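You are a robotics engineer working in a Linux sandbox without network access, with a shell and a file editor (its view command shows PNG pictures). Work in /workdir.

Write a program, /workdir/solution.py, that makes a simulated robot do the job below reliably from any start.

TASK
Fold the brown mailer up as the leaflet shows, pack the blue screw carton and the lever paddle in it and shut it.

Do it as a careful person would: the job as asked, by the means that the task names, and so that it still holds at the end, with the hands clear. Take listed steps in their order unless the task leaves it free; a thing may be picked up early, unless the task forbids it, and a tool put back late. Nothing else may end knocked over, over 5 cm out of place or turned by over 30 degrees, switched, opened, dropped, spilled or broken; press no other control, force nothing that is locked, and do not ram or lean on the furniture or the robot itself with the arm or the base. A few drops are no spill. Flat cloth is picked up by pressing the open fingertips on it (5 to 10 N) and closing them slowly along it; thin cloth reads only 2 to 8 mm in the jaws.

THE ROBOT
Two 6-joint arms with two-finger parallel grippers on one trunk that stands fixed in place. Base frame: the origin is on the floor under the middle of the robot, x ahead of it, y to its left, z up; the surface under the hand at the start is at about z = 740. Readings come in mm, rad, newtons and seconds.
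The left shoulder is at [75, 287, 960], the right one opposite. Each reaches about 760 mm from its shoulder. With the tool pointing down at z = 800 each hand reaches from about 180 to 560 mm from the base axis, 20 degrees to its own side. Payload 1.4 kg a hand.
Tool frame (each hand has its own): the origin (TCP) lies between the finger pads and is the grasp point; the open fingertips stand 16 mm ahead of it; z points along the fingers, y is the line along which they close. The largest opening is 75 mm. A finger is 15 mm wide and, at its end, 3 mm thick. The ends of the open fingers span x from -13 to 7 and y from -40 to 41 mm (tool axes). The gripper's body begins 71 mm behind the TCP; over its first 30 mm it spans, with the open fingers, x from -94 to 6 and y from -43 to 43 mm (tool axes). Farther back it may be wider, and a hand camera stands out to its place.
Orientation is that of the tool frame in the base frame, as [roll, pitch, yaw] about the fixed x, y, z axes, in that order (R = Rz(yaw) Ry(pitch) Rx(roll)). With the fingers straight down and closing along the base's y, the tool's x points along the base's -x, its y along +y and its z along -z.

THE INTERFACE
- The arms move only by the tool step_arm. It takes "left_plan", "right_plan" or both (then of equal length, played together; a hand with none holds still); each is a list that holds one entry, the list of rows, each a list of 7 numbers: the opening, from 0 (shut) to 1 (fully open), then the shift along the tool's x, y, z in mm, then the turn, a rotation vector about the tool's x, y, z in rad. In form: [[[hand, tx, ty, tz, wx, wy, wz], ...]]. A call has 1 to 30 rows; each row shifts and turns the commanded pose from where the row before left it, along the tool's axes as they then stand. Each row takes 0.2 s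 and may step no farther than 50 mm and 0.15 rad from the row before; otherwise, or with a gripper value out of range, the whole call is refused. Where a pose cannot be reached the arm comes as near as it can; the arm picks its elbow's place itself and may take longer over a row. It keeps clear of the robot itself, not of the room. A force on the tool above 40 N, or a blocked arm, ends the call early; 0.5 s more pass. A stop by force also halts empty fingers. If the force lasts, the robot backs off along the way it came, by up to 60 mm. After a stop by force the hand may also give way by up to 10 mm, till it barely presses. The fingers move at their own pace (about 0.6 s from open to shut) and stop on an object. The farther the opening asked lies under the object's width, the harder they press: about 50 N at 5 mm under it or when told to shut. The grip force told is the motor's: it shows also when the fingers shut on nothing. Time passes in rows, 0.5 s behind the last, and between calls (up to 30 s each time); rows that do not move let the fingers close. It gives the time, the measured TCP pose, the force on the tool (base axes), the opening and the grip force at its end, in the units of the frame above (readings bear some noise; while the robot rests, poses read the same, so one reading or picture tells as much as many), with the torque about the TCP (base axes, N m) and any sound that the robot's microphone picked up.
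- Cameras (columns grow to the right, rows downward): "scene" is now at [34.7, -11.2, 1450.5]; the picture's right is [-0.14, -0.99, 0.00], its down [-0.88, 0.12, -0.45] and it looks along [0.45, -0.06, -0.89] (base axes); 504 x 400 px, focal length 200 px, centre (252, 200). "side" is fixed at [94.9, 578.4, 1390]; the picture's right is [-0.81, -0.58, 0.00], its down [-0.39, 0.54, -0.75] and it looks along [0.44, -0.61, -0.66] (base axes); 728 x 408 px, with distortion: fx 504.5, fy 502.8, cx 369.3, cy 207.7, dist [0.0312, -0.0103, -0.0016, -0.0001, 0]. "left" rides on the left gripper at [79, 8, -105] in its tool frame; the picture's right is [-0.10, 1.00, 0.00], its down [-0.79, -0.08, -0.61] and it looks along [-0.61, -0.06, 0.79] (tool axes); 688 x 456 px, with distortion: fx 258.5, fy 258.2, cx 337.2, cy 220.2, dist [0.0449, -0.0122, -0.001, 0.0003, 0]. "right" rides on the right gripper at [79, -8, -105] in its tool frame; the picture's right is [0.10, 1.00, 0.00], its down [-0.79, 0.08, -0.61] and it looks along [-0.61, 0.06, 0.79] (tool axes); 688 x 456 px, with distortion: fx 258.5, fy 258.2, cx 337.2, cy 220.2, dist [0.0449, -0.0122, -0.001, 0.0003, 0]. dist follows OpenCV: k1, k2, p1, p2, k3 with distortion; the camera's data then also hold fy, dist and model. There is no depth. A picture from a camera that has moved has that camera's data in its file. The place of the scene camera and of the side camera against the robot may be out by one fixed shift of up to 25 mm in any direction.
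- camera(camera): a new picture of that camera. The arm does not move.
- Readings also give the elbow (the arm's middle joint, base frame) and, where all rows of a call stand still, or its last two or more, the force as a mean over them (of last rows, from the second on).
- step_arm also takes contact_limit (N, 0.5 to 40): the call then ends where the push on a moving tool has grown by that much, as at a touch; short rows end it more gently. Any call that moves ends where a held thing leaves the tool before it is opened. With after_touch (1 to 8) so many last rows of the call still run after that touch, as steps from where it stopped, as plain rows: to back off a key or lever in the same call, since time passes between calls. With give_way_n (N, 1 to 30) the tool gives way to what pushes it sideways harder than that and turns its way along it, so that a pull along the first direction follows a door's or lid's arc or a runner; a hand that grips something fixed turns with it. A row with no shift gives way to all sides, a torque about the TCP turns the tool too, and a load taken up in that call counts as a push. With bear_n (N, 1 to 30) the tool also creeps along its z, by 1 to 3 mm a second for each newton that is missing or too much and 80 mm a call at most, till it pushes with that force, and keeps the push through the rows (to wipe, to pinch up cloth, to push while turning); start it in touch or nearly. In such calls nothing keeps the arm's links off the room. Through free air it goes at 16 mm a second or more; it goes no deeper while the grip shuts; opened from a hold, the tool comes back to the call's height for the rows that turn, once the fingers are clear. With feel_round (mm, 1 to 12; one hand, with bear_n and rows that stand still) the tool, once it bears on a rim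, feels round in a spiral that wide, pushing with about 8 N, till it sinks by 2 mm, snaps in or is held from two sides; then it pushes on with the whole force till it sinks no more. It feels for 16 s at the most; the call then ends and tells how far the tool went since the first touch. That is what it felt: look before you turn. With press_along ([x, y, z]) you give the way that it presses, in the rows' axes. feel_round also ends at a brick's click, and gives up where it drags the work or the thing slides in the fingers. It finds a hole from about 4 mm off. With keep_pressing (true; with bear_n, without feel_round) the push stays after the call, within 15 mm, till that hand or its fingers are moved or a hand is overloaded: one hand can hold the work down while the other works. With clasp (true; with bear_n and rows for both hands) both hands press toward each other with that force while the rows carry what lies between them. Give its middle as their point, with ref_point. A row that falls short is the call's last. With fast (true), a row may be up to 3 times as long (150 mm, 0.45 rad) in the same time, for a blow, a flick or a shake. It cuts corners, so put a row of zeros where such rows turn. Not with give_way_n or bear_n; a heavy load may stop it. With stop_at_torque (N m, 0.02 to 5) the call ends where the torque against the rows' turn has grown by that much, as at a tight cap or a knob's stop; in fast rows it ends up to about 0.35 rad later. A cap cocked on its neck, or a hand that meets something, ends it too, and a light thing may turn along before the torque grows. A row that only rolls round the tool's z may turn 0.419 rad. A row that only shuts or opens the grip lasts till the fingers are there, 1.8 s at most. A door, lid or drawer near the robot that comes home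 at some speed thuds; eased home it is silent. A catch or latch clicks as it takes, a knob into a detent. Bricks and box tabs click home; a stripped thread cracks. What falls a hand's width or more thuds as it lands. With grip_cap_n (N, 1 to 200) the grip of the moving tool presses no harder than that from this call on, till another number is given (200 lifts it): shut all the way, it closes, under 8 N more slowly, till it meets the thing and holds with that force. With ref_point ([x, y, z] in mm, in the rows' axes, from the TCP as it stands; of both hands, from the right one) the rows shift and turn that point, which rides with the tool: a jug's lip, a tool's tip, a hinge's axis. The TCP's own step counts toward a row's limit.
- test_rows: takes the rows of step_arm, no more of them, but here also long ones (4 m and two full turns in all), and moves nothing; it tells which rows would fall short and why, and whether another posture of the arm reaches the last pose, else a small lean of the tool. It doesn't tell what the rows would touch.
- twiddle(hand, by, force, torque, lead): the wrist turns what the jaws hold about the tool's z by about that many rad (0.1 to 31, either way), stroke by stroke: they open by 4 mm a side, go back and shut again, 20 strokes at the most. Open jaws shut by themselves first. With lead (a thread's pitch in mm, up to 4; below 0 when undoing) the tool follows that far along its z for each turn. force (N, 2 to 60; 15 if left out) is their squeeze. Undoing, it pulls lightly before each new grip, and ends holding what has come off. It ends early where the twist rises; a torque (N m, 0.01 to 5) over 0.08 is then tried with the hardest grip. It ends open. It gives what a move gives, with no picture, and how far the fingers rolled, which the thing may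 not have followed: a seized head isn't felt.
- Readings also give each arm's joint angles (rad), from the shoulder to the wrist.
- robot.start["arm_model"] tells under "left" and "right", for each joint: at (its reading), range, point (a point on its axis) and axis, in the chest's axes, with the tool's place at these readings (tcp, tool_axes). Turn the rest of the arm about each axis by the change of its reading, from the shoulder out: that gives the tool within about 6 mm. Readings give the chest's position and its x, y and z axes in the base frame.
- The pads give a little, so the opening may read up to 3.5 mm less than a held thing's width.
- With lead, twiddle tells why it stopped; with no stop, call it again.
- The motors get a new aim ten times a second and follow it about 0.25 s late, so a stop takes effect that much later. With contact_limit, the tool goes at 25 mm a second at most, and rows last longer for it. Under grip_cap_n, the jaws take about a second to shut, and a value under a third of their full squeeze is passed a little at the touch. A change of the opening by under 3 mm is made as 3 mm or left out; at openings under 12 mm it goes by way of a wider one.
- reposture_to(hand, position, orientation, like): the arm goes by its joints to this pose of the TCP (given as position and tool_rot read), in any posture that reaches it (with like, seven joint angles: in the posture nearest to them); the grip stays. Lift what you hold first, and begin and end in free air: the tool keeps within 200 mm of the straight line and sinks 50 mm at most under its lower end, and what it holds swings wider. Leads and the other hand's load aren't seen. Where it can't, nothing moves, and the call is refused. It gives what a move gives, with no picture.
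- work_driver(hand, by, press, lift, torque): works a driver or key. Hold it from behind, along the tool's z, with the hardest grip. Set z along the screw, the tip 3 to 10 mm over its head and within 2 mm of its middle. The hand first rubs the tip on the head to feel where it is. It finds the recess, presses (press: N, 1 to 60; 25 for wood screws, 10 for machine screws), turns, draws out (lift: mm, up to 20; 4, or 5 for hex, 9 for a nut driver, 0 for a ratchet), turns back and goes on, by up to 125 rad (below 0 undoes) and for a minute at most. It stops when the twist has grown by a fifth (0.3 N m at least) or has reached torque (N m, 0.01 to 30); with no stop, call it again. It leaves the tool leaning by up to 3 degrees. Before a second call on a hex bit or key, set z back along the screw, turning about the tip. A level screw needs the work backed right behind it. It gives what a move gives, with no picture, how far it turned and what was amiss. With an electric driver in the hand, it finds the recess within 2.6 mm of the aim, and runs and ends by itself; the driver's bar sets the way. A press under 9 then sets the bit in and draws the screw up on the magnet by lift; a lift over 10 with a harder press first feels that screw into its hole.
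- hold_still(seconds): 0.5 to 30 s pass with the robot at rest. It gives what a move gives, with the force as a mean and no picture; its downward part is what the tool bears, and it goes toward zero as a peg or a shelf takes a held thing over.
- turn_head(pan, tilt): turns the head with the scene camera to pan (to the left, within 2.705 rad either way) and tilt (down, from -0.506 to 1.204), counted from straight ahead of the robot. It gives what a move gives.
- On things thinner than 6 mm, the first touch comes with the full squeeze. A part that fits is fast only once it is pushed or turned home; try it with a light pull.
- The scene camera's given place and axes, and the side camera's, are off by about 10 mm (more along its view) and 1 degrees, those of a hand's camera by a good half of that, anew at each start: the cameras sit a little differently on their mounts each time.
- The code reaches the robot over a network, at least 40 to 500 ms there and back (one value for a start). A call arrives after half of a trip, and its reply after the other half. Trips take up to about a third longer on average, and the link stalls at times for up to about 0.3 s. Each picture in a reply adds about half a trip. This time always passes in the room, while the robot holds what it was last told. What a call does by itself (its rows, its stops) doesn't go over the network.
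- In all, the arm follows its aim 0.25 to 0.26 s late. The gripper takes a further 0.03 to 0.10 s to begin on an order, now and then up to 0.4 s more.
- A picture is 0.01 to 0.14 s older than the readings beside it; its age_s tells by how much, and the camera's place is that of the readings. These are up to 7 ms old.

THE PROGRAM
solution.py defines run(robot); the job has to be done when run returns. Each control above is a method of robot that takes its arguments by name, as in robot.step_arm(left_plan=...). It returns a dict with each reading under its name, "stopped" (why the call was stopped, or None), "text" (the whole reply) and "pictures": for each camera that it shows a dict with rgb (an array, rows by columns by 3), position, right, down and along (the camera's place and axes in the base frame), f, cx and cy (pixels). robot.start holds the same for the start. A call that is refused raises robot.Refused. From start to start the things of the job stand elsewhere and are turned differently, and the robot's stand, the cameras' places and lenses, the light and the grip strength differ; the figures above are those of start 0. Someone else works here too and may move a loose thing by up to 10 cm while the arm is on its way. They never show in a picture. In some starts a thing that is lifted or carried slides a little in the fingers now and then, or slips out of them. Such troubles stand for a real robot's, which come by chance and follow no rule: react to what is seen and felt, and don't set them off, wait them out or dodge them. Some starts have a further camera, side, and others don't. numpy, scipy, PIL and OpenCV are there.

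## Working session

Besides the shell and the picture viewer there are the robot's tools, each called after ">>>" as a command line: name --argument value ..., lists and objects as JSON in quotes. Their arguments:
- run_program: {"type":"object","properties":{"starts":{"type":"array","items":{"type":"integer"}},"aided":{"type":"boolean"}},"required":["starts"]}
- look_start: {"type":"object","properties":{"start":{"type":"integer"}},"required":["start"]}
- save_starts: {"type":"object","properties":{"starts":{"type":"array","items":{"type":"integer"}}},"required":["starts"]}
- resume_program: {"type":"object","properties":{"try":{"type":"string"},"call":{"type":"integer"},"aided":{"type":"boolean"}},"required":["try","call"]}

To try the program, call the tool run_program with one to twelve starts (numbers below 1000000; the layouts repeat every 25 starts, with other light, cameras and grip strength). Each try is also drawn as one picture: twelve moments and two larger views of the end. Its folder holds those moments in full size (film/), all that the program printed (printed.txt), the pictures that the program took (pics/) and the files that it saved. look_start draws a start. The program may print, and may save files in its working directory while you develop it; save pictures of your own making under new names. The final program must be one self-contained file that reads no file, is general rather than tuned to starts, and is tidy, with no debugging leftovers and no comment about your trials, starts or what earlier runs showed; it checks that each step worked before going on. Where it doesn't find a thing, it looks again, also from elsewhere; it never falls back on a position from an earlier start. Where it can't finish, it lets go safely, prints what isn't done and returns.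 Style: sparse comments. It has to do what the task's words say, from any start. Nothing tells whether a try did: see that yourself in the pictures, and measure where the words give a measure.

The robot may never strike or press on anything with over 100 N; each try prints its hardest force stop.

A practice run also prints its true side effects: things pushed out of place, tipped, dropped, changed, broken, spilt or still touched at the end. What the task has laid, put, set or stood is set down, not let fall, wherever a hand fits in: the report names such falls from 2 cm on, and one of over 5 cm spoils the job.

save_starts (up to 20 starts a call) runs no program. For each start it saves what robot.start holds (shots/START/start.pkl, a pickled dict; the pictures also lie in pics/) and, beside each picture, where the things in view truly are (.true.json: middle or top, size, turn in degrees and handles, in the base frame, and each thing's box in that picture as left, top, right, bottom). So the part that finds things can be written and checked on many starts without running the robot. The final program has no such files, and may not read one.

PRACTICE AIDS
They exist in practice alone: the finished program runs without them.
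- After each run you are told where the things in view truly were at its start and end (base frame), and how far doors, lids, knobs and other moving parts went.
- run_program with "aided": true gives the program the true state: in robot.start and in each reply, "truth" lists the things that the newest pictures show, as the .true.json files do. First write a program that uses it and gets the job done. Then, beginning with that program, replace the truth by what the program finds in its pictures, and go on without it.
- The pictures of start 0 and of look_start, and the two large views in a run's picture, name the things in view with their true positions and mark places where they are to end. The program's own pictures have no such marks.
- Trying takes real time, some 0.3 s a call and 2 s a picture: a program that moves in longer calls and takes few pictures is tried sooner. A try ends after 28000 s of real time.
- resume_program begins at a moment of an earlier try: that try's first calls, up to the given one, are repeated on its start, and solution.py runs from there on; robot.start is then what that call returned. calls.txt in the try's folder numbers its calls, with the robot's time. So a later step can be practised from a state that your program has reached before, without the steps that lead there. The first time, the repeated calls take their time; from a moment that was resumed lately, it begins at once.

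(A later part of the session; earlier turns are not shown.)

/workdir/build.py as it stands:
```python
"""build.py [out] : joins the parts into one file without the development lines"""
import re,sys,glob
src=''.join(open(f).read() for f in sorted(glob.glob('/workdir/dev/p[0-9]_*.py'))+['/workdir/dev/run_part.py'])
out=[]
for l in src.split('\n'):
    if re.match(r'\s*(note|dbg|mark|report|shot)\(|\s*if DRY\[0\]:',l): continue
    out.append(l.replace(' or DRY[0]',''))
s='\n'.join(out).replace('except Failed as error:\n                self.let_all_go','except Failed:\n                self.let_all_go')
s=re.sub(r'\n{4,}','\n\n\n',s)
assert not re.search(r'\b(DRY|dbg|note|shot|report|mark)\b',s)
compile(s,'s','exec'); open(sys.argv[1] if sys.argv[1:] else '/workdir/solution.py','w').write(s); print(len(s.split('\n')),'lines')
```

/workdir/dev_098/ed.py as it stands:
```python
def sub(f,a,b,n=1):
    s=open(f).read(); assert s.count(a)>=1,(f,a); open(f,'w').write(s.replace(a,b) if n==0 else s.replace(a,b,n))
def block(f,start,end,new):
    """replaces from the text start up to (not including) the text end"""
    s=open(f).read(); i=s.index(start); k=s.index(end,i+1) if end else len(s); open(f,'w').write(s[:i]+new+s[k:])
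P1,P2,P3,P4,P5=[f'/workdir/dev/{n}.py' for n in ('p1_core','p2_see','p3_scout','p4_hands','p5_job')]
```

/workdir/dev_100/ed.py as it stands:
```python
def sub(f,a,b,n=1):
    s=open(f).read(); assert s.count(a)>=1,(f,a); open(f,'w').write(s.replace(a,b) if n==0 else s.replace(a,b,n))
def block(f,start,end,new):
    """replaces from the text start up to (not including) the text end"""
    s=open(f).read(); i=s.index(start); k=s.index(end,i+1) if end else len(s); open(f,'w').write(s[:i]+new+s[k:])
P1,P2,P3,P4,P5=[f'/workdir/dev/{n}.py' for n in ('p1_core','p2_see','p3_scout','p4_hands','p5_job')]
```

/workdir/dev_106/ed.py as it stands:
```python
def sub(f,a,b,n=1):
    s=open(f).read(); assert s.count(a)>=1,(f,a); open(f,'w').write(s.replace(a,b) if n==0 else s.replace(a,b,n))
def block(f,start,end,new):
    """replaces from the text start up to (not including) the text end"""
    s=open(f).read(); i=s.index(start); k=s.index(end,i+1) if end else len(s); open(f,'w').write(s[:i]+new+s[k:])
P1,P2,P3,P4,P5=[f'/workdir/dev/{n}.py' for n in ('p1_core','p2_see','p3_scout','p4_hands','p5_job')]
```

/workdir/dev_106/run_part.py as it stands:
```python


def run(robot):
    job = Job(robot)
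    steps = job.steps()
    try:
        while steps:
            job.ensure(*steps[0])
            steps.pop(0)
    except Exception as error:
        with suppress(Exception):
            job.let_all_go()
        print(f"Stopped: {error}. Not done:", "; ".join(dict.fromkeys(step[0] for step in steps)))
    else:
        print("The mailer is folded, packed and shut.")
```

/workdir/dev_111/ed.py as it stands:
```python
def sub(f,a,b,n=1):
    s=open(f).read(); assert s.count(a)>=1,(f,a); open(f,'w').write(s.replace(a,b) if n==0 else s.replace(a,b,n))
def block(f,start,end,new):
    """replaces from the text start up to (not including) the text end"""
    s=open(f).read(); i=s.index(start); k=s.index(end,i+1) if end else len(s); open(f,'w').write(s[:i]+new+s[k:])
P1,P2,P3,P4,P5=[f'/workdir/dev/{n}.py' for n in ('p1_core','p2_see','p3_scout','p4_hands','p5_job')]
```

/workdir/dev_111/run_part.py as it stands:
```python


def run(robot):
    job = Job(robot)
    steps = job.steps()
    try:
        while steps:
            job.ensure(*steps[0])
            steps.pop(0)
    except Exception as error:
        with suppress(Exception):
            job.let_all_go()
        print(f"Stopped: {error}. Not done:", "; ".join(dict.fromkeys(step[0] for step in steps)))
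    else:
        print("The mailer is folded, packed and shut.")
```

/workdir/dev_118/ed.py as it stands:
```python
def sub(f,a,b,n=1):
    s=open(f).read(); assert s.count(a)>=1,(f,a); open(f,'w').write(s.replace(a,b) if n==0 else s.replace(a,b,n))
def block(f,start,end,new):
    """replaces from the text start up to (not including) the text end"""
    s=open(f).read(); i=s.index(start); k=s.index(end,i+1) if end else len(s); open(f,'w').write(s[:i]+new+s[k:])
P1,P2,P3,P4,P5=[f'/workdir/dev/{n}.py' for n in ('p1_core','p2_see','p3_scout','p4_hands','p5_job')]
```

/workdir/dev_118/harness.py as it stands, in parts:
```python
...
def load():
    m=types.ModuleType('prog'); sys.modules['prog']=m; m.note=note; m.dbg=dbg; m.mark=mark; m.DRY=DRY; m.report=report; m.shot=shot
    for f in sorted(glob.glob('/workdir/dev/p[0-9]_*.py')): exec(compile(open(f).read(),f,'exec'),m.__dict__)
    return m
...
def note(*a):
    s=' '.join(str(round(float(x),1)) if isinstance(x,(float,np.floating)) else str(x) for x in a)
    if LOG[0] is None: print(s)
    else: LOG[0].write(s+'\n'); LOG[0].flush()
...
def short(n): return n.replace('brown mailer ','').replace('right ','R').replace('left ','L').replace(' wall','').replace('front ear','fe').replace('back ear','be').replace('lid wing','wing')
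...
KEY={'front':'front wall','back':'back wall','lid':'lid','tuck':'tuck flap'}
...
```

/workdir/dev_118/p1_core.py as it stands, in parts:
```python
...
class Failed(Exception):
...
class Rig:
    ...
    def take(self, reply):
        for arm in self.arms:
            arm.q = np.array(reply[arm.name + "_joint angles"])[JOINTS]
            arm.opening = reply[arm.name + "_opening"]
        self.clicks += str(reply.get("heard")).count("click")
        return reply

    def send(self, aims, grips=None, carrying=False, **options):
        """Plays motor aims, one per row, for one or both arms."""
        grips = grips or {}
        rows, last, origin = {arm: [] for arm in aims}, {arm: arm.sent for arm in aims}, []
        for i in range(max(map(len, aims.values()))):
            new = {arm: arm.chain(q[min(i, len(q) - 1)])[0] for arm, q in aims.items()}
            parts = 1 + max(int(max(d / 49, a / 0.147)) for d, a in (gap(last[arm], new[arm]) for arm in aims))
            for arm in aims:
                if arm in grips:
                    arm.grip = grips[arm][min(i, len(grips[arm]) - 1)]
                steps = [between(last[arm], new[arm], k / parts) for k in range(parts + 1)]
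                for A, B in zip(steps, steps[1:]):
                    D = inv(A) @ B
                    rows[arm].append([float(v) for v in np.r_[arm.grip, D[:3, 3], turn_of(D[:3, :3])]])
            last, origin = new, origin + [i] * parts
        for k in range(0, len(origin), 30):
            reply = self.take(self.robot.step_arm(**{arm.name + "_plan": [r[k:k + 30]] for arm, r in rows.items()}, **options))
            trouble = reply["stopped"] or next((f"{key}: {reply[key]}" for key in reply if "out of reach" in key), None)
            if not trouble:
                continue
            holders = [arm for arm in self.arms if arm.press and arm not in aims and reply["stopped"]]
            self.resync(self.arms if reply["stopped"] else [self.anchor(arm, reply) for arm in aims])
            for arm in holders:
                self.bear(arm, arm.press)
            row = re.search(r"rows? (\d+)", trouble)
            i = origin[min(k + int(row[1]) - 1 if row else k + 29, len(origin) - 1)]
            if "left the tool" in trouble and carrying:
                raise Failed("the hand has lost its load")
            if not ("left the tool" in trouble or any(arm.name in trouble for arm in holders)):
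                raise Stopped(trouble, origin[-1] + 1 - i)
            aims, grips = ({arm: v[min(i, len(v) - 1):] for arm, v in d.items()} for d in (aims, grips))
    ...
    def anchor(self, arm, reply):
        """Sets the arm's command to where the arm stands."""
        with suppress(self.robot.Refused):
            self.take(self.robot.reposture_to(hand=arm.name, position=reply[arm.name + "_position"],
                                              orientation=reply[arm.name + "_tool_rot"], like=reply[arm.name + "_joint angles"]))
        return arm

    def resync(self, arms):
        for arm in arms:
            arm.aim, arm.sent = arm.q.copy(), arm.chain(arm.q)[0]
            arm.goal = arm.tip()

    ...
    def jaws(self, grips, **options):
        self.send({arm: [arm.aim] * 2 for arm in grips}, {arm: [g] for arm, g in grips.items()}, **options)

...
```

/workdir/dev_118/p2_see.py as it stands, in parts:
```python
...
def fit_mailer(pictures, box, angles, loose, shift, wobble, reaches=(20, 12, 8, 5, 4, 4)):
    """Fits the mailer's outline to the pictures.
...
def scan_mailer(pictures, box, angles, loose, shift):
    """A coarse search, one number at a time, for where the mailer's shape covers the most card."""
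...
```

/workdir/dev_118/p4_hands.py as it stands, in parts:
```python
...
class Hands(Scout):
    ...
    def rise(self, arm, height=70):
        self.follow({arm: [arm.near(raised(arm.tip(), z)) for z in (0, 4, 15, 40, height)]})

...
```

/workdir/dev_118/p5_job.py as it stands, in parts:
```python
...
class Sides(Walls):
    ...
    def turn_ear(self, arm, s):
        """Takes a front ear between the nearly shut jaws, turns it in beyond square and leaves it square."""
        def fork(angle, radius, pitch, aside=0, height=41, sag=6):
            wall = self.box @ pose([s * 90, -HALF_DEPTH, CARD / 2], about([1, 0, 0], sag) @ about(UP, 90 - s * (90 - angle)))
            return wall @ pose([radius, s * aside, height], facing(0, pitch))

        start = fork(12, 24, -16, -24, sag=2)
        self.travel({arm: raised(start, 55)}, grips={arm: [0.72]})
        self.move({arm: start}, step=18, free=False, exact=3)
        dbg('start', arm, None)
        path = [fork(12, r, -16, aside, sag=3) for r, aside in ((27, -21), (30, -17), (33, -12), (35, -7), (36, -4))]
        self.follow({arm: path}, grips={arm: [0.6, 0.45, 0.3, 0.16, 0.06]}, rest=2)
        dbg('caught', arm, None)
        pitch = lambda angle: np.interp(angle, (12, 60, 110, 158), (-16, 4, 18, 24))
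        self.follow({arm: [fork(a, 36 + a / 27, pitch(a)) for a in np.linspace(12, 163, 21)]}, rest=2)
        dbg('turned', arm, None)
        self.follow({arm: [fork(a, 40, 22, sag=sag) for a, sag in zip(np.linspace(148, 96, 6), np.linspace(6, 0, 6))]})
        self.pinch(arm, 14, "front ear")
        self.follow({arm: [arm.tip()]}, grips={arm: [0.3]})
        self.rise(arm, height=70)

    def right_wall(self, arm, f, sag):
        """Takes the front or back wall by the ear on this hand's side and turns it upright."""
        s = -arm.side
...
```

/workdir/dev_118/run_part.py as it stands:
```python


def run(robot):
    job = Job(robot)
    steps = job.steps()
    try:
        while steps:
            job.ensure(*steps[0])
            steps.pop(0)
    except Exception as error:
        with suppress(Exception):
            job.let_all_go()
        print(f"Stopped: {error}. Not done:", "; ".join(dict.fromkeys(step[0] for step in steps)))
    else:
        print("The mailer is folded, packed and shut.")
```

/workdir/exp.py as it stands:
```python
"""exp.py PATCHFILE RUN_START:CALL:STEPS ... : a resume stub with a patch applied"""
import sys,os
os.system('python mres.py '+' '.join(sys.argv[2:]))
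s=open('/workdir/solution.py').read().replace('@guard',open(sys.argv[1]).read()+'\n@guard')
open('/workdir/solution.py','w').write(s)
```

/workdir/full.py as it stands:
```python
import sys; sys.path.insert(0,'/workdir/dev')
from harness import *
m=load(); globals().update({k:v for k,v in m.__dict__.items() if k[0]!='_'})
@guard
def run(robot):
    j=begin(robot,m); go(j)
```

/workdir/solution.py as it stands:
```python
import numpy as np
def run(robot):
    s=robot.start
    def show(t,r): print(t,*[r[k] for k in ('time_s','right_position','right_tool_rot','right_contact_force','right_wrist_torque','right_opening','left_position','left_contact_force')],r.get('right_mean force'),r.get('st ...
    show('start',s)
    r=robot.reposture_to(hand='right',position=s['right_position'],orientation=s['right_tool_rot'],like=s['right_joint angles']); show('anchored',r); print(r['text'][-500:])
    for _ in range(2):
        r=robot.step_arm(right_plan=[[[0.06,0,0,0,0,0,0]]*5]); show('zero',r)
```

```bash
cd /workdir; cat dev/p3_scout.py; sed -n 1,235p dev/p2_see.py
```

```text
# ---------------------------------------------------------------- keeping track

# Where a hand looks from: the spot it looks at, its height, and the swing, lean and sway of its fingers.
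STATIONS = [(-60, 110, 150, 0, 0, 0), (-40, 60, 110, 50, 5, -20), (0, 30, 130, 95, 10, 10), (0, -40, 70, 30, 25, 15),
            (-70, 0, 100, -20, -10, -10), (-30, 30, 140, -60, 10, 15), (20, 90, 90, -95, 20, -10), (-40, 120, 60, -20, 30, 0),
            (-90, 20, 60, -50, 5, 15)]


class Scout(Rig):
    """Knows where the mailer is and how its creases stand, and calibrates the arms and the scene camera on it."""

    def __init__(self, robot):
        super().__init__(robot)
        self.box = self.eye = self.edge = self.sides = None
        self.angles, self.slack = {}, set()
        self.tips, self.empty, self.places, self.phantoms = {}, {}, {}, []

    def at(self, x, y, z, heading=0, pitch=0, roll=0):
        """A fingertip pose in the box's frame; heading counts from the direction of the lid."""
        return self.box @ pose([x, y, z], facing(90 + heading, pitch, roll))

    def slant(self, spot, azimuth=0, lean=0, heading=0):
        """A fingertip pose in the box's frame, the fingers leant toward azimuth; both angles count left from the lid's way."""
        toward = about(UP, 90 + azimuth)
        return self.box @ pose(spot, toward @ about([0, -1, 0], lean) @ toward.T @ facing(90 + heading))

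    def hinge(self, name, along=0):
        return self.box @ folded(self.angles)[PANELS[name][0]] @ CREASES[name][0] @ pose([0, along, 0])

    def parked(self, arm):
        return pose([270, arm.side * 450, 960], facing(arm.side * 10))

    def park(self, *arms):
        self.travel({arm: [arm.above(arm.goal, max(150, arm.goal[2, 3] - TABLE)), self.parked(arm)] for arm in arms or self.arms})

    def scene(self):
        picture = self.look()
        if self.eye is not None:
            picture.place = self.eye
        return picture

    def find_blank(self):
        self.park()
        for pan, tilt in ((0, 1.1), (0.25, 1.0), (-0.25, 1.0)):
            self.take(self.robot.turn_head(pan=pan, tilt=tilt))
            picture = self.look()
            blank = search_blank(picture)
            if blank is not None:
                self.box = fit_mailer([picture], blank, {}, {}, 20, [0]).box
                return True

    def observe(self, loose=None, hands=()):
        """Updates the mailer's place and the loose creases, given with how many degrees each may be off; tells how far it had moved."""
        pictures, before = [self.scene(), *map(self.look, hands)], self.box
        free = {**dict.fromkeys(self.slack, 8), **(loose or {})}
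        fits = [fit_mailer(pictures, *scan_mailer(pictures, self.box, self.angles, free, shift), free, 8, [0] + [1.5] * len(hands))
                for shift in (0.1, 6, 35)]
        fit = max(fits, key=lambda f: f.share - moved(before, f.box) / 2000)
        report(self, pictures, fit, loose)
        if fit.share < 0.2:
            if min(gap(arm.goal, self.box)[0] for arm in self.arms) < 300:  # an arm hides it
                return 0
            raise Failed("the mailer is not in sight")
        self.box = fit.box
        self.angles.update({name: fit.angles[name] for name in loose or ()})
        return moved(before, self.box)

    def viewpoint(self, arm, target, height, swing, lean, sway):
        """A pose from which the hand's camera sees the target above its own fingers."""
        spot = target + height * UP
        for _ in range(4):
            T = arm.leaning(spot, arm.bearing(spot) + arm.side * swing, lean, arm.side * sway)
            camera = T @ pose(-TIP) @ arm.mount
            ray = camera[:3, :3] @ [0, -0.3, 1]
            spot = spot + 0.8 * (target - camera[:3, 3] - ray * (target[2] - camera[2, 3]) / ray[2])
            spot[0] = max(spot[0], 280)
        return T

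    def survey(self, arm):
        """One hand looks at the flat blank from several sides."""
        middle, pictures = apply(self.box, [0, 50, 0]), []
        for dx, dy, *station in STATIONS:
            with suppress(Failed):  # a picture from wherever the hand has got to serves as well
                self.travel({arm: self.viewpoint(arm, middle + [dx, arm.side * dy, 0], *station)}, grips={arm: [1]})
            pictures.append(self.look(arm))
        self.park(arm)
        starts, views = [self.box @ pose([x, y, 0]) for x in (-60, -30, 0, 30, 60) for y in (-60, -30, 0, 30, 60)], []
        blank = max((fit_mailer(pictures[:1], B, {}, {}, 20, [0], (30, 20, 12, 8, 4)) for B in starts), key=lambda f: f.share).box
        for picture in pictures:
            fit = fit_mailer([picture], blank, {}, {}, 0, [15], (30, 20, 12, 8, 4, 3, 3))
            if fit.share > 0.25:
                views.append((picture, inv(blank) @ fit.cameras[0], fit.covariance[3:, 3:]))
        self.tips[arm] = fingertip_pixels(pictures)
        return views

    def calibrate(self):
        views = self.survey(self.left) + self.survey(self.right)
        if self.observe() > 3 or len(views) < 14 or any(tips is None for tips in self.tips.values()):
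            return False
        blank = calibrate(self.arms, views, self.tips, self.box)
        note("calibration", *(np.round(a.cal, 1) for a in self.arms))
        picture = self.look()
        picture.place = blank @ inv(self.box) @ picture.place
        self.eye = picture.place = fit_mailer([picture], blank, {}, {}, 0, [12]).cameras[0]
        self.box, (self.edge, self.sides) = blank, table_edges(picture)
        for arm in self.arms:
            arm.goal = arm.tip()
        return True

    def find_item(self, item):
        """Looks for an item on the table: from the head, unless that has misled it there before, then from each hand."""
        self.park()
        bounds = (self.edge - 10, self.edge + 500), (-self.sides[-1], self.sides[1])
        place = search_item(self.scene(), item, *bounds)
        if place is not None and any(gap(place, phantom)[0] < 25 for phantom in self.phantoms):
            place = None
        for arm in sorted(self.arms, key=lambda arm: -arm.side * self.places.get(item.name, self.box)[1, 3]):
            for x, y in ((150, 500), (320, 380), (200, 150)):
                if place is None:
                    target = np.array([self.edge + x, arm.side * y, TABLE])
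                    self.travel({arm: self.viewpoint(arm, target, 260, 0, 10, 0)}, grips={arm: [1]})
                    place = search_item(self.look(arm), item, *bounds)
                    self.park(arm)
        if place is None:
            raise Failed(f"the {item.name} is not in sight")
        self.places[item.name] = place
        return place


# ---------------------------------------------------------------- the mailer's panels
# The mailer's frame: origin under the middle of its floor, x to its right, y toward the lid.

HALF_DEPTH = 56.5


def mirrored(half):
    return half + [(-x, y) for x, y in half[::-1]]


def panel_table():
    """For each panel: its parent, a point on its crease, the way it points when flat, its outline."""
    panels = {
        "floor": (None, (0, 0), 0, mirrored([(93.2, -56.5), (93.2, 56.5)])),
        "front": ("floor", (0, -56.5), -90, mirrored([(3, -111.5), (8, -115), (10, -121.4), (90, -121.4), (90, -56.5)])),
        "back": ("floor", (0, 56.5), 90, mirrored([(90, 56.5), (90, 121.4)])),
        "lid": ("back", (0, 121.4), 90, mirrored([(82.3, 121.4), (82.3, 231.1)])),
        "tuck": ("lid", (0, 231.1), 90, mirrored([(77, 231.1), (77, 270), (71.5, 283.5), (58, 289.5)])),
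    }
    ear = [(90, 59.5), (141, 59.5), (141, 104), (120, 117.5), (90, 118.5)]
    wing = [(82.3, 124), (100, 129.5), (110, 137), (125, 153), (138, 170), (138, 204), (82.3, 223)]
    inner = [(165.2, 54), (227.5, 51), (227.5, 41), (230.3, 39), (230.3, 21), (227.5, 19)]
    for s in (1, -1):
        for name, parent, (x, y), shape in (
                ("front ear", "front", (90, -89), [(x, -y) for x, y in ear]), ("back ear", "back", (90, 89), ear),
                ("wing", "lid", (82.3, 187), wing),
                ("outer", "floor", (93.2, 0), [(93.2, -58), (158.4, -58), (158.4, 58), (93.2, 58)]),
                ("rim", ("outer", s), (158.4, 0), [(158.4, -54.4), (165.2, -54.3), (165.2, 54.3), (158.4, 54.4)]),
                ("inner", ("rim", s), (165.2, 0), inner + [(x, -y) for x, y in inner[::-1]])):
            panels[name, s] = (parent, (s * x, y), 90 - 90 * s, [(s * x, y) for x, y in shape])
    return panels


PANELS = panel_table()


def crease(name):
    """A crease's frame on the flat blank: x points along the flap, z up, the origin in mid card."""
    _, (x, y), way, _ = PANELS[name]
    return pose([x, y, CARD / 2], about(UP, way))


CREASES = {name: (crease(name), inv(crease(name))) for name in PANELS}


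def folded(angles):
    """Where each panel is, in the mailer's frame, for these crease angles."""
    places = {None: np.eye(4)}
    for name, (parent, *_) in PANELS.items():
        c, s = np.cos(np.radians(angles.get(name, 0))), np.sin(np.radians(angles.get(name, 0)))
        there, back = CREASES[name]
        places[name] = places[parent] @ there @ np.array([[c, 0, -s, 0], [0, 1, 0, 0], [s, 0, c, 0], [0, 0, 0, 1]]) @ back
    del places[None]
    return places


def lineage(name):
    return [name, *lineage(PANELS[name][0])] if name else []


def edge_samples():
    """Points in mid card along all outlines: their panel, place and direction."""
    rows = []
    for k, shape in enumerate(OUTLINES):
        for a, b in zip(shape, np.roll(shape, -1, 0)):
            count = int(np.linalg.norm(b - a) / 5)
            rows += [(k, a + (b - a) * (i + 0.5) / count, unit(b - a)) for i in range(count)]
    return map(np.array, zip(*rows))


def flat_map():
    """Which panel lies at each half millimetre of the flat blank."""
    labels = np.full((1200, 1200), 255, np.uint8)
    for k, shape in enumerate(OUTLINES):
        cv2.fillPoly(labels, [np.round((shape[:, :2] + 300) * 32).astype(np.int32)], k, shift=4)
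    return labels


NAMES = list(PANELS)
OUTLINES = [np.array([(x, y, CARD / 2) for x, y in PANELS[name][3]]) for name in NAMES]
OWNER, EDGE_POINTS, EDGE_WAYS = edge_samples()
FLAT_MAP = flat_map()


def placed(box, angles):
    return box @ np.array(list(folded(angles).values()))


def first_hit(places, eye, rays):
    """How many of its own lengths each ray goes before it meets card."""
    depth = np.full(len(rays), np.inf)
    for k, T in enumerate(places):
        origin, way = apply(inv(T), eye), rays @ T[:3, :3]
        for z in (0, CARD):
            s = (z - origin[2]) / np.where(np.abs(way[:, 2]) < 1e-6, 1e-6, way[:, 2])
            x, y = np.clip((origin[:2] + s[:, None] * way[:, :2] + 300) * 2 + 0.5, 0, 1199).astype(int).T
            depth = np.where((s > 0) & (FLAT_MAP[y, x] == k), np.minimum(depth, s), depth)
    return depth


def silhouette(places, eye):
    """The mailer's outline as seen from eye: points, their outward directions and their panels."""
    R, owner = np.tile(places[OWNER, :3, :3], (2, 1, 1)), np.tile(OWNER, 2)
    points = np.einsum("nij,nj->ni", R, np.tile(EDGE_POINTS, (2, 1))) + places[owner, :3, 3]
    out = unit(np.cross(points - eye, np.einsum("nij,nj->ni", R, np.r_[EDGE_WAYS, -EDGE_WAYS])))
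    points += R[:, :, 2] * np.sign((R[:, :, 2] * out).sum(1, keepdims=True)) * CARD / 2
    for step in (0.9, 6):
        free = np.isinf(first_hit(places, eye, points + step * out - eye))
        points, out, owner = points[free], out[free], owner[free]
    return points, out, owner


# ---------------------------------------------------------------- finding things

def find_edges(picture, camera, points, out, reach):
    """How many mm further out the step from card to background lies; where none shows, nan."""
    uv = picture.project(points, camera)
    across = picture.project(points + out, camera) - uv
    scale = np.linalg.norm(across, axis=1) + 1e-6
    span = np.clip(np.ceil(reach * np.median(scale)), 2, 40)
    steps = np.arange(-span - 3, span + 3.1, 0.5)
    light, red, tone = (picture.sample(c, uv[:, None] + unit(across)[:, None] * steps[:, None]) for c in picture.channels())
    drop = np.nan_to_num(red[:, 4:-8] - red[:, 8:-4])
    fits = (tone[:, :-12] > -0.22) & (tone[:, 12:] < -0.36) & (light[:, 12:] > 0.72 * light[:, :-12])
    score = np.where(fits, drop, 0)
    rows, best = np.arange(len(uv)), np.clip(score.argmax(1), 1, score.shape[1] - 2)
    a, b, c = (drop[rows, best + k] for k in (-1, 0, 1))
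    offset = steps[6:-6][best] + 0.5 * np.clip(0.5 * (a - c) / np.minimum(a - 2 * b + c, -1e-3), -1, 1)
    good = (score[rows, best] > 6) & ((points - camera[:3, 3]) @ camera[:3, 2] > 30)
    return np.where(good, offset / scale, np.nan), scale


Fit = namedtuple("Fit", "box angles cameras covariance share")


def fit_mailer(pictures, box, angles, loose, shift, wobble, reaches=(20, 12, 8, 5, 4, 4)):
    """Fits the mailer's outline to the pictures.

    loose, shift and wobble tell how far some creases (degrees), the mailer (mm) and each camera (mm) may be off.
    """
    count = 3 + len(loose)
    spread = np.r_[shift, shift, shift / 2, list(loose.values()), np.kron(wobble, [1, 1, 1, 3, 3, 3])] + 1e-3
    moves = np.array([[crease in lineage(name) for crease in loose] for name in NAMES], float)
    x = np.zeros(len(spread))

    def state():
        return (box @ pose([x[0], x[1], 0], about(UP, x[2])), {**angles, **{n: angles.get(n, 0) + d for n, d in zip(loose, x[3:])}},
                [p.place @ nudge(d) for p, d in zip(pictures, x[count:].reshape(-1, 6))])

    for reach in reaches:
        B, bent, cameras = state()
        places = placed(B, bent)
        hinges = [places[NAMES.index(name)] @ CREASES[name][0] for name in loose]
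        rows, offsets, noise = [], [], []
        for i, (picture, camera) in enumerate(zip(pictures, cameras)):
            points, out, owner = silhouette(places, camera[:3, 3])
            offset, scale = find_edges(picture, camera, points, out, reach)
            J = np.zeros((len(points), len(x)))
            J[:, :2] = out @ box[:3, :2]
            J[:, 2] = np.radians(np.cross(points - B[:3, 3], out)[:, 2])
            for k, H in enumerate(hinges):
                J[:, 3 + k] = np.radians(np.cross(points - H[:3, 3], out) @ -H[:3, 1]) * moves[owner, k]
            J[:, count + 6 * i:][:, :6] = -np.c_[out @ camera[:3, :3], np.cross(points - camera[:3, 3], out) @ camera[:3, :3] / 1000]
            rows.append(J), offsets.append(offset), noise.append(np.hypot(0.5, 0.25 / scale))
        found = np.isfinite(np.concatenate(offsets))
        J, offset, noise = (np.concatenate(v)[found] for v in (rows, offsets, noise))
        step = np.zeros(len(x))
        for slack in (1, 0.5, 0.25, 0.25):
            weight = 0.25 / (noise ** 2 + (reach / 16) ** 2) / (1 + ((offset - J @ step) / (noise + reach * slack)) ** 2) ** 2
            covariance = np.linalg.inv(J.T @ (J * weight[:, None]) + np.diag(spread ** -2.0))
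            step = covariance @ (J.T @ (weight * offset) - x / spread ** 2)
        x += step
    return Fit(*state(), covariance, (np.abs(offset - J @ step) < 2.5 * noise).sum() / len(found))


def overlap(pictures, box, angles):
    """How much card, less how much table, the mailer would cover in the pictures (cm²)."""
    corners = [apply(T, shape) for T, shape in zip(placed(box, angles), OUTLINES)]
    ends, total = np.cumsum([len(c) for c in corners])[:-1], 0
    for picture in pictures:
        kinds, zoom = picture.kinds()
        mask = np.zeros(kinds.shape, np.uint8)
        pixels = np.clip((picture.project(np.concatenate(corners)) + 0.5) * zoom - 0.5, -2000, 2000)
        for shape in np.split(np.round(pixels * 16).astype(np.int32), ends):
            cv2.fillPoly(mask, [shape], 1, shift=4)
        total += kinds[mask > 0].sum() * (np.linalg.norm(picture.place[:3, 3] - box[:3, 3]) / picture.focal[0] / zoom) ** 2 / 100
    return total


def scan_mailer(pictures, box, angles, loose, shift):
    """A coarse search, one number at a time, for where the mailer's shape covers the most card."""
    spread = np.array([shift, shift, shift / 2, *loose.values()], float)

    def state(x):
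        return box @ pose([x[0], x[1], 0], about(UP, x[2])), {**angles, **{n: angles.get(n, 0) + d for n, d in zip(loose, x[3:])}}

    x = np.zeros(len(spread))
    for width in (3, 2, 1):
        for k in np.argsort(-spread, kind="stable")[:(spread >= 4).sum()]:
            tries = [x + d * spread[k] * np.eye(len(x))[k] for d in np.linspace(-width, width, 15)]
            x = max(tries, key=lambda t: overlap(pictures, *state(t)) - ((t / spread) ** 2).sum())
    return state(x)


class TopView:
    """A picture laid out on a level plane; what it does not show, or what the gripper may hide, is nan."""

    def __init__(self, picture, z, x, y, size):
        self.size = size
        X, Y = np.meshgrid(np.arange(*x, size), np.arange(*y, size), indexing="ij")
        self.points = np.stack([X, Y, np.full(X.shape, z)], -1)
        uv = picture.project(self.points)
        if picture.arm:
            uv[uv[..., 1] > picture.project(TIP, picture.arm.mount)[1] + 10] = -1
        self.light, _, self.tone = (picture.sample(c, uv) for c in picture.channels())

    def spread(self, image, operation, mm):
        return cv2.morphologyEx(np.nan_to_num(image).astype(np.float32), operation, np.ones((2 * int(mm / self.size) + 1,) * 2, np.uint8))

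    def search(self, inside, shapes, border, smear=(0, 0)):
        """The best place and turn for a flat shape on the map inside, with a score up to 1."""
        half = int((max(np.linalg.norm(shape[:, :2], axis=1).max() for shape in shapes) + border + np.hypot(*smear)) / self.size) + 1
        likeness = np.pad(np.where(np.isnan(self.tone), 0, 2.0 * inside - 1), half).astype(np.float32)
        best = (-np.inf, None)
        for yaw in range(0, 360, 4):
            mask = np.zeros((2 * half + 1,) * 2, np.uint8)
            for shape in shapes:
                for t in (-1, 0, 1):
                    corners = (shape[:, :2] @ about(UP, yaw)[:2, :2].T + t * np.array(smear)) / self.size + half
                    cv2.fillPoly(mask, [np.round(corners[:, ::-1] * 16).astype(np.int32)], 1, shift=4)
            ring = self.spread(mask, cv2.MORPH_DILATE, border) - mask
            match = cv2.matchTemplate(likeness, (0.6 * mask / mask.sum() - 0.4 * ring / ring.sum()).astype(np.float32), cv2.TM_CCORR)
            i, j = np.unravel_index(match.argmax(), match.shape)
```

```bash
cd /workdir; cat > dev/an22.py <<'E'
import sys; sys.path.insert(0,'/workdir/dev')
from harness import *
import re
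m=load(); globals().update({k:v for k,v in m.__dict__.items() if k[0]!='_'})
for d in sorted(glob.glob('/workdir/runs/119_*')):
    L=open(d+'/log.txt').read()
    out=[]
    for name in ('fold the left ears','fold the right ears','roll the right side'):
        for c in re.findall(rf'== {name} call (\d+)',L)[:2]:
            f=f'{d}/obs_{c}.pkl'
            if not os.path.exists(f): continue
            pics,know,box,angles,loose,gauge_,slack=pickle.load(open(f,'rb'))
            for s in (-1,1):
                a={**angles,('front ear',s):40}; free={**dict.fromkeys(slack,8),('front ear',s):25}
                fit=fit_mailer(pics,*scan_mailer(pics,box,a,free,0.1),free,8,[0])
                t=know.get('brown mailer '+KEY['front ear',s],{}).get('now',np.nan)
                out.append(f"{fit.angles['front ear',s]:.0f}/{t:.0f}")
    print(d[-8:],*out)
E
python dev/an22.py
```

```text
start100 40/-36 40/-33 40/85 40/-33 40/85 40/86
start101 40/-37 40/-34 40/82 40/-34 40/82 40/84
start102 40/-32 40/-36 40/82 40/-36 40/82 40/82
start103 40/-36 40/-33 40/81 40/-32 40/81 40/83
_start92 40/-35 40/-32 40/82 40/-32 40/82 40/84
_start93 40/-36 40/-32 40/82 40/-32 40/82 40/83
_start94 40/-36 40/-33 40/82 40/-33 40/82 40/85
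_start95 40/-31 40/-34 40/83 40/-34 40/83 40/82
_start96 40/-34 40/-34 40/84 40/-34 40/84 40/77
_start97 40/-34 40/-38 40/84 40/-38 40/84 40/82
_start98 40/-34 40/-37 40/85 40/-37 40/85 40/87
_start99 40/-39 40/-35 40/84 40/-35 40/84 40/83
```

```bash
cd /workdir; grep -H "^FAILED" runs/1[01][0-9]_*/log.txt | sed 's/runs\///; s/\/log.txt:FAILED//' | cut -c1-130 | uniq -c; sed -n 103,137p dev/p5_job.py
```

```text
      1 100_start16 roll the left side the jaws missed the side wall
      5 100_start18 roll the left side the jaws missed the side wall
      1 100_start19 move the screw carton aside the hand has lost its load
      1 100_start19 lift the front wall left hand out of reach, approached as far as the arm can: row 1 (row 1: the arm would meet the rob
      1 101_start18 roll the left side the side flap stays flat
      1 101_start18 roll the left side the jaws missed the side wall
      5 104_start19 lift the front wall the mailer is not in sight
      1 107_start57 pack the screw carton the hand has lost its load
      1 107_start59 move the screw carton aside the screw carton is no longer where it was
      5 107_start59 move the lever paddle aside the lever paddle is out of reach
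      1 107_start60 pack the lever paddle the hand has lost its load
      1 107_start66 pack the screw carton the jaws missed the screw carton
      1 107_start67 pack the lever paddle the jaws missed the lever paddle
      1 107_start68 roll the right side the side flap stays flat
      1 107_start68 pack the screw carton the hand has lost its load
      5 107_start69 calibrate the arms left hand out of reach, approached as far as the arm can: row 2 (row 2: the arm would meet the robo
      1 111_start61 move the lever paddle aside the jaws missed the lever paddle
      1 111_start69 move the screw carton aside the hand has lost its load
      1 111_start70 move the screw carton aside the jaws missed the screw carton
      1 111_start73 pack the lever paddle the jaws missed the lever paddle
      1 111_start74 pack the lever paddle the jaws missed the lever paddle
      5 111_start76 roll the left side the side flap stays flat
      1 116_start82 pack the lever paddle the hand has lost its load
      1 116_start88 move the lever paddle aside the jaws missed the lever paddle
      2 116_start88 pack the lever paddle the lever paddle is not in sight
      1 116_start91 shut the lid the right hand cannot reach [409. -64. 866.]
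      1 116_start91 shut the lid stopped in row 20 (left hand): the force on the tool passed its limit at 56 N (the readings are from afte
      2 116_start91 shut the lid stopped in row 18 (left hand): the force on the tool passed its limit at 40 N (the readings are from afte
      1 116_start91 shut the lid stopped in row 21 (left hand): the force on the tool passed its limit at 45 N (the readings are from afte
      1 117_start91 shut the lid the right hand cannot reach [409. -64. 866.]
      3 117_start91 shut the lid the left hand cannot reach [507. 107. 864.]
      1 117_start91 shut the lid the left hand cannot reach [507. 106. 864.]
      1 119_start102 move the screw carton aside the jaws missed the screw carton
      1 119_start103 move the lever paddle aside the hand has lost its load
      1 119_start92 move the lever paddle aside the hand has lost its load
      1 119_start95 move the lever paddle aside the hand has lost its load
      5 119_start96 fold the right ears the jaws missed the front ear
        angle = max(rest, np.arctan2(depth, width - CARD))
        z, play = 20 * np.sin(rest) + 45 * np.sin(angle) - depth, width - CARD - depth / np.tan(angle)
        return fork(z / np.tan(angle) - CARD / 2 - min(0.6 * play, 20), z, 0, width)

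    def take_front(self, arm, fork):
        """Closes the jaws round the front wall and follows it up as they stand it upright."""
        widths, start = np.r_[67:20:-8, 20:2:-4], self.astride_front(fork, 75)
        over_lid = [arm.above(start, h) for h in (250, 170) if "lid" in self.slack]
        self.travel({arm: over_lid + [raised(start, 75)]}, grips={arm: [1]}, grip_cap_n=200)
        self.move({arm: start}, step=18, free=False)
        dbg('astride', arm, fork.frame)
        self.follow({arm: [self.astride_front(fork, w) for w in widths]}, grips={arm: widths / 75}, grip_cap_n=40, rest=0)
        self.pinch(arm, 40, "front wall")
        self.angles["front"] = max(self.angles["front"], 44)

    def bring(self, goal):
        """Slides the mailer toward goal by its front wall, as far as one grip allows."""
        if not self.stand_front():
            return False
        angle = np.radians(max(self.angles["front"], 44))
        recoil = pose([0, 11 / np.tan(angle) + 28 * np.cos(angle), 0])
        count = 2 + int(max(gap(self.box, goal)[0] / 22, gap(self.box, goal)[1] / 0.09))
        way = [between(self.box, goal @ inv(recoil), k / count) for k in range(count + 1)]
        best = (0,)
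        for arm, fork in self.front_forks((20, 8, 30)):
            grip = inv(self.box) @ fork(-CARD / 2, 33, 0, CARD)
            if best[0] <= count and all(arm.reaches(raised(self.astride_front(fork, 75), h)) for h in (0, 75)):
                reach = next((k for k, B in enumerate(way) if not arm.reaches(raised(B @ grip, 56))), count + 1)
                best = max(best, (reach, arm, fork), key=lambda c: c[0])
        if best[0] < 2:
            raise Failed("no hand can move the mailer")
        reach, arm, fork = best
        note('bring', arm.name, reach, count + 1, fork.pitch, fork.way)
        self.take_front(arm, fork)
        grip = inv(self.box) @ fork(-CARD / 2, apply(inv(fork.frame), arm.tip()[:3, 3])[2], 0, CARD)
```

```bash
cd /workdir/dev; python - <<'E'
from ed import *
sub(P1,'''            self.resync(self.arms if reply["stopped"] else [self.anchor(arm, reply) for arm in aims])
''','''            for arm in aims:
                self.anchor(arm, reply)
            self.resync(self.arms if reply["stopped"] else aims)
''')
sub(P1,'''        """Sets the arm's command to where the arm stands."""
        with suppress(self.robot.Refused):
            self.take(self.robot.reposture_to(hand=arm.name, position=reply[arm.name + "_position"],
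                                              orientation=reply[arm.name + "_tool_rot"], like=reply[arm.name + "_joint angles"]))
        return arm
''','''        """Sets the arm's command to its reading, since it is not known after rows that were cut short."""
        with suppress(self.robot.Refused):
            self.robot.reposture_to(hand=arm.name, position=reply[arm.name + "_position"],
                                    orientation=reply[arm.name + "_tool_rot"], like=reply[arm.name + "_joint angles"])
''')
sub(P5,'''        self.pinch(arm, 14, "front ear")
''','''        try:
            self.pinch(arm, 14, "front ear")
        except Failed:  # it may stand square beside the jaws
            self.rise(arm)
            self.right_wall(arm, -1, 6)
''')
E
cd ..; cat > p.py <<'E'
_pinch=m.Hands.pinch; F=[0]
def pinch(self,arm,force,what,*a,**k):
    _pinch(self,arm,force,what,*a,**k)
    if what=='front ear' and not F[0]:
        F[0]=1; self.jaws({arm:0.3}); self.rise(arm,45); self.jaws({arm:0}); note('FORCED MISS'); raise m.Failed('forced')
m.Hands.pinch=pinch
E
python exp.py p.py 119_96:209:9-10
```

```text
{462.5: ((119, 209, 'start96'), 9.0, 10.0)}
```

>>> resume_program --try "119_start96" --call 209 --aided true

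```text
start 96: the program ran to its end; ended at 689 s after 102 calls; force stops 0; side effects: none; picture: runs/122_start96/film.png
truly, at the start (base frame, mm): brown mailer middle [474.0, -111.0, 741.0], turned -98.0 degrees; blue screw carton middle [452.0, 204.0, 750.0], turned -177.0 degrees; brown mailer inside top [478.0, -112.0, 743.0], turned -98.0 degrees; lever paddle middle [512.0, -486.0, 748.0], turned -46.0 degrees; brown mailer right front ear middle [371.0, -212.0, 741.0], turned to -0.0 degrees (shut 90.0, open 0.0); brown mailer left front ear middle [404.0, 15.0, 741.0], turned to -0.0 degrees (shut 90.0, open 0.0); brown mailer right wall top middle [451.0, -272.0, 741.0], turned to 0.0 degrees (shut 90.0, open 0.0); brown mailer right outer wall middle [456.0, -236.0, 741.0], turned to -0.0 degrees (shut 90.0, open 0.0); brown mailer right inner wall middle [446.0, -306.0, 741.0], turned to 0.0 degrees (shut 90.0, open 0.0); brown mailer front wall middle [387.0, -98.0, 741.0], turned to 0.0 degrees (shut 90.0, open 0.0); brown mailer left outer wall middle [493.0, 13.0, 741.0], turned to -0.0 degrees (shut 90.0, open 0.0); brown mailer left wall top middle [498.0, 49.0, 741.0], turned to 0.0 degrees (shut 90.0, open 0.0); brown mailer left inner wall middle [503.0, 84.0, 741.0], turned to 0.0 degrees (shut 90.0, open 0.0); brown mailer right back ear middle [544.0, -238.0, 741.0], turned to 0.0 degrees (shut 90.0, open 0.0); brown mailer back wall middle [563.0, -124.0, 741.0], turned to -0.0 degrees (shut 90.0, open 0.0); brown mailer left back ear middle [578.0, -10.0, 741.0], turned to 0.0 degrees (shut 90.0, open 0.0)
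truly, at the end (base frame, mm): brown mailer middle [406.0, -8.0, 741.0], turned -83.0 degrees; blue screw carton middle [401.0, 399.0, 750.0], turned 180.0 degrees; brown mailer inside top [410.0, -8.0, 743.0], turned -83.0 degrees; lever paddle middle [512.0, -486.0, 748.0], turned -46.0 degrees; brown mailer left lid wing middle [472.0, 107.0, 857.0], turned to 0.1 degrees (shut 90.0, open 0.0); brown mailer right lid wing middle [499.0, -103.0, 857.0], turned to -0.2 degrees (shut 90.0, open 0.0); brown mailer right wall top middle [417.0, -98.0, 807.0], turned to 81.2 degrees (shut 90.0, open 0.0); brown mailer right back ear middle [450.0, -93.0, 774.0], turned to 89.5 degrees (shut 90.0, open 0.0); brown mailer right inner wall middle [417.0, -94.0, 776.0], turned to 98.1 degrees (shut 90.0, open 0.0); brown mailer right outer wall middle [418.0, -101.0, 774.0], turned to 89.6 degrees (shut 90.0, open 0.0); brown mailer lid middle [486.0, 2.0, 857.0], turned to -20.5 degrees (shut 90.0, open 0.0); brown mailer left back ear middle [427.0, 95.0, 774.0], turned to 68.3 degrees (shut 90.0, open 0.0); brown mailer right front ear middle [385.0, -102.0, 774.0], turned to 89.5 degrees (shut 90.0, open 0.0); brown mailer left front ear middle [362.0, 80.0, 774.0], turned to 83.4 degrees (shut 90.0, open 0.0); brown mailer back wall middle [463.0, -1.0, 774.0], turned to 87.6 degrees (shut 90.0, open 0.0); brown mailer tuck flap middle [507.0, 5.0, 936.0], turned to 22.2 degrees (shut 90.0, open 0.0)
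truly, parts that move: brown mailer right front ear turns from 90 (shut) to 0 (open) degrees: -0 at the start, -68.8 to 152.5 on the way, 89.5 at the end; brown mailer left front ear turns from 90 (shut) to 0 (open) degrees: -0 at the start, -62.7 to 153.7 on the way, 83.4 at the end; brown mailer right wall top turns from 90 (shut) to 0 (open) degrees: 0 at the start, -0.4 to 81.2 on the way, 81.2 at the end; brown mailer right outer wall turns from 90 (shut) to 0 (open) degrees: -0 at the start, -0.4 to 90.4 on the way, 89.6 at the end; brown mailer right inner wall turns from 90 (shut) to 0 (open) degrees: 0 at the start, 0 to 111.1 on the way, 98.1 at the end; brown mailer front wall turns from 90 (shut) to 0 (open) degrees: 0 at the start, 0 to 158.2 on the way, 92.4 at the end; brown mailer left outer wall turns from 90 (shut) to 0 (open) degrees: -0 at the start, -0.2 to 0.8 on the way, 0.2 at the end; brown mailer left wall top turns from 90 (shut) to 0 (open) degrees: 0 at the start, 0 to 0.2 on the way, 0.1 at the end
```

```bash
cd /workdir; cut -c1-200 runs/122_start96/log.txt | head -24; python build.py; wc -l solution.py; cp solution.py solution_122.py; cp full.py solution.py
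```

```text
STEP 9
== fold the right ears call 209 t 462.9
#217 obs err [-0.2 -1.5] 0.3 moved [-0.2  0.1] -0.1 share 83 back:63/62 lid:-22/-21 | back=62 front=84 Lbe=87 Lfe=84 lid=-21 Rbe=-10 Rfe=-34
#219 start | box 0 2 -0 |  | tip 34 14 -51 off 8 -1 7 F -5 -4 -16 o0 g32
#220 end | box 0 2 -0 | back=76 Rbe=82 | tip 8 16 33 off 1 -11 7 F -4 7 15 o0 g32
#222 start | box 0 2 -0 | Rbe=41 | tip 57 21 10 off 1 -7 4 F -3 -5 1 o0 g33
#223 end | box 0 2 -0 | back=66 Rbe=169 | tip -32 22 6 off -5 7 -5 F -9 -2 -11 o0 g32
#225 back | box 0 2 -0 | back=60 Rbe=88 | tip 53 68 44 off 3 -3 -2 F 3 3 16 o0 g32
#226 obs err [-0.  -1.7] 0.4 moved [ 0.2 -0.2] 0.1 share 83 back:61/60 Rbe:90/88 | 
#229 start | box 0 2 -0 |  | tip 119 -75 41 off 1 1 -1 F 1 1 9 o54 g0
#230 caught | box 1 -1 -1 | front=86 Rfe=9 | tip 130 -58 39 off 4 -3 -4 F -1 12 -1 o5 g0
#231 turned | box 2 -0 -0 | front=81 Rfe=152 | tip 52 -48 40 off 2 1 -4 F 12 -13 9 o6 g8
  [ 232 STOPPED stopped in row 6 (right hand): the held thing left the tool; the comma forces before [0.3, -1.5, 20.6] [7.1, 5.9, 0.6] after [0.0, 1.0, 3.7] [-0.6, 0.1, 0.2] ]
#238 pinched front ear | box 2 -0 -0 | front=82 Rfe=96 | tip 85 -12 45 off -1 5 3 F -7 10 -2 o2 g14
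FORCED MISS
#245 pinched ear | box 2 -0 -0 | Rfe=90 | tip 91 -29 36 off 1 2 -0 F 1 -3 -6 o2 g15
#246 righted | box 2 -0 -0 | front=92 | tip 91 -22 30 off 1 2 0 F -10 19 -3 o2 g15
#251 obs err [ 0.6 -1.6] -0.0 moved [ 1.6 -1.9] -0.5 share 99 back:63/62 lid:-22/-21 Rbe:90/88 | back=62 Rfe=82
END 9@562 88 82 62 92
STEP 10
== roll the right side call 251 t 561.9
#260 obs err [ 0.6 -1.4] -0.1 moved [0.1 0.2] -0.0 share 83  | 
lift 14 25
plant right [ 0.8 -9.8 -4.1]
1944 lines
1943 solution.py
```

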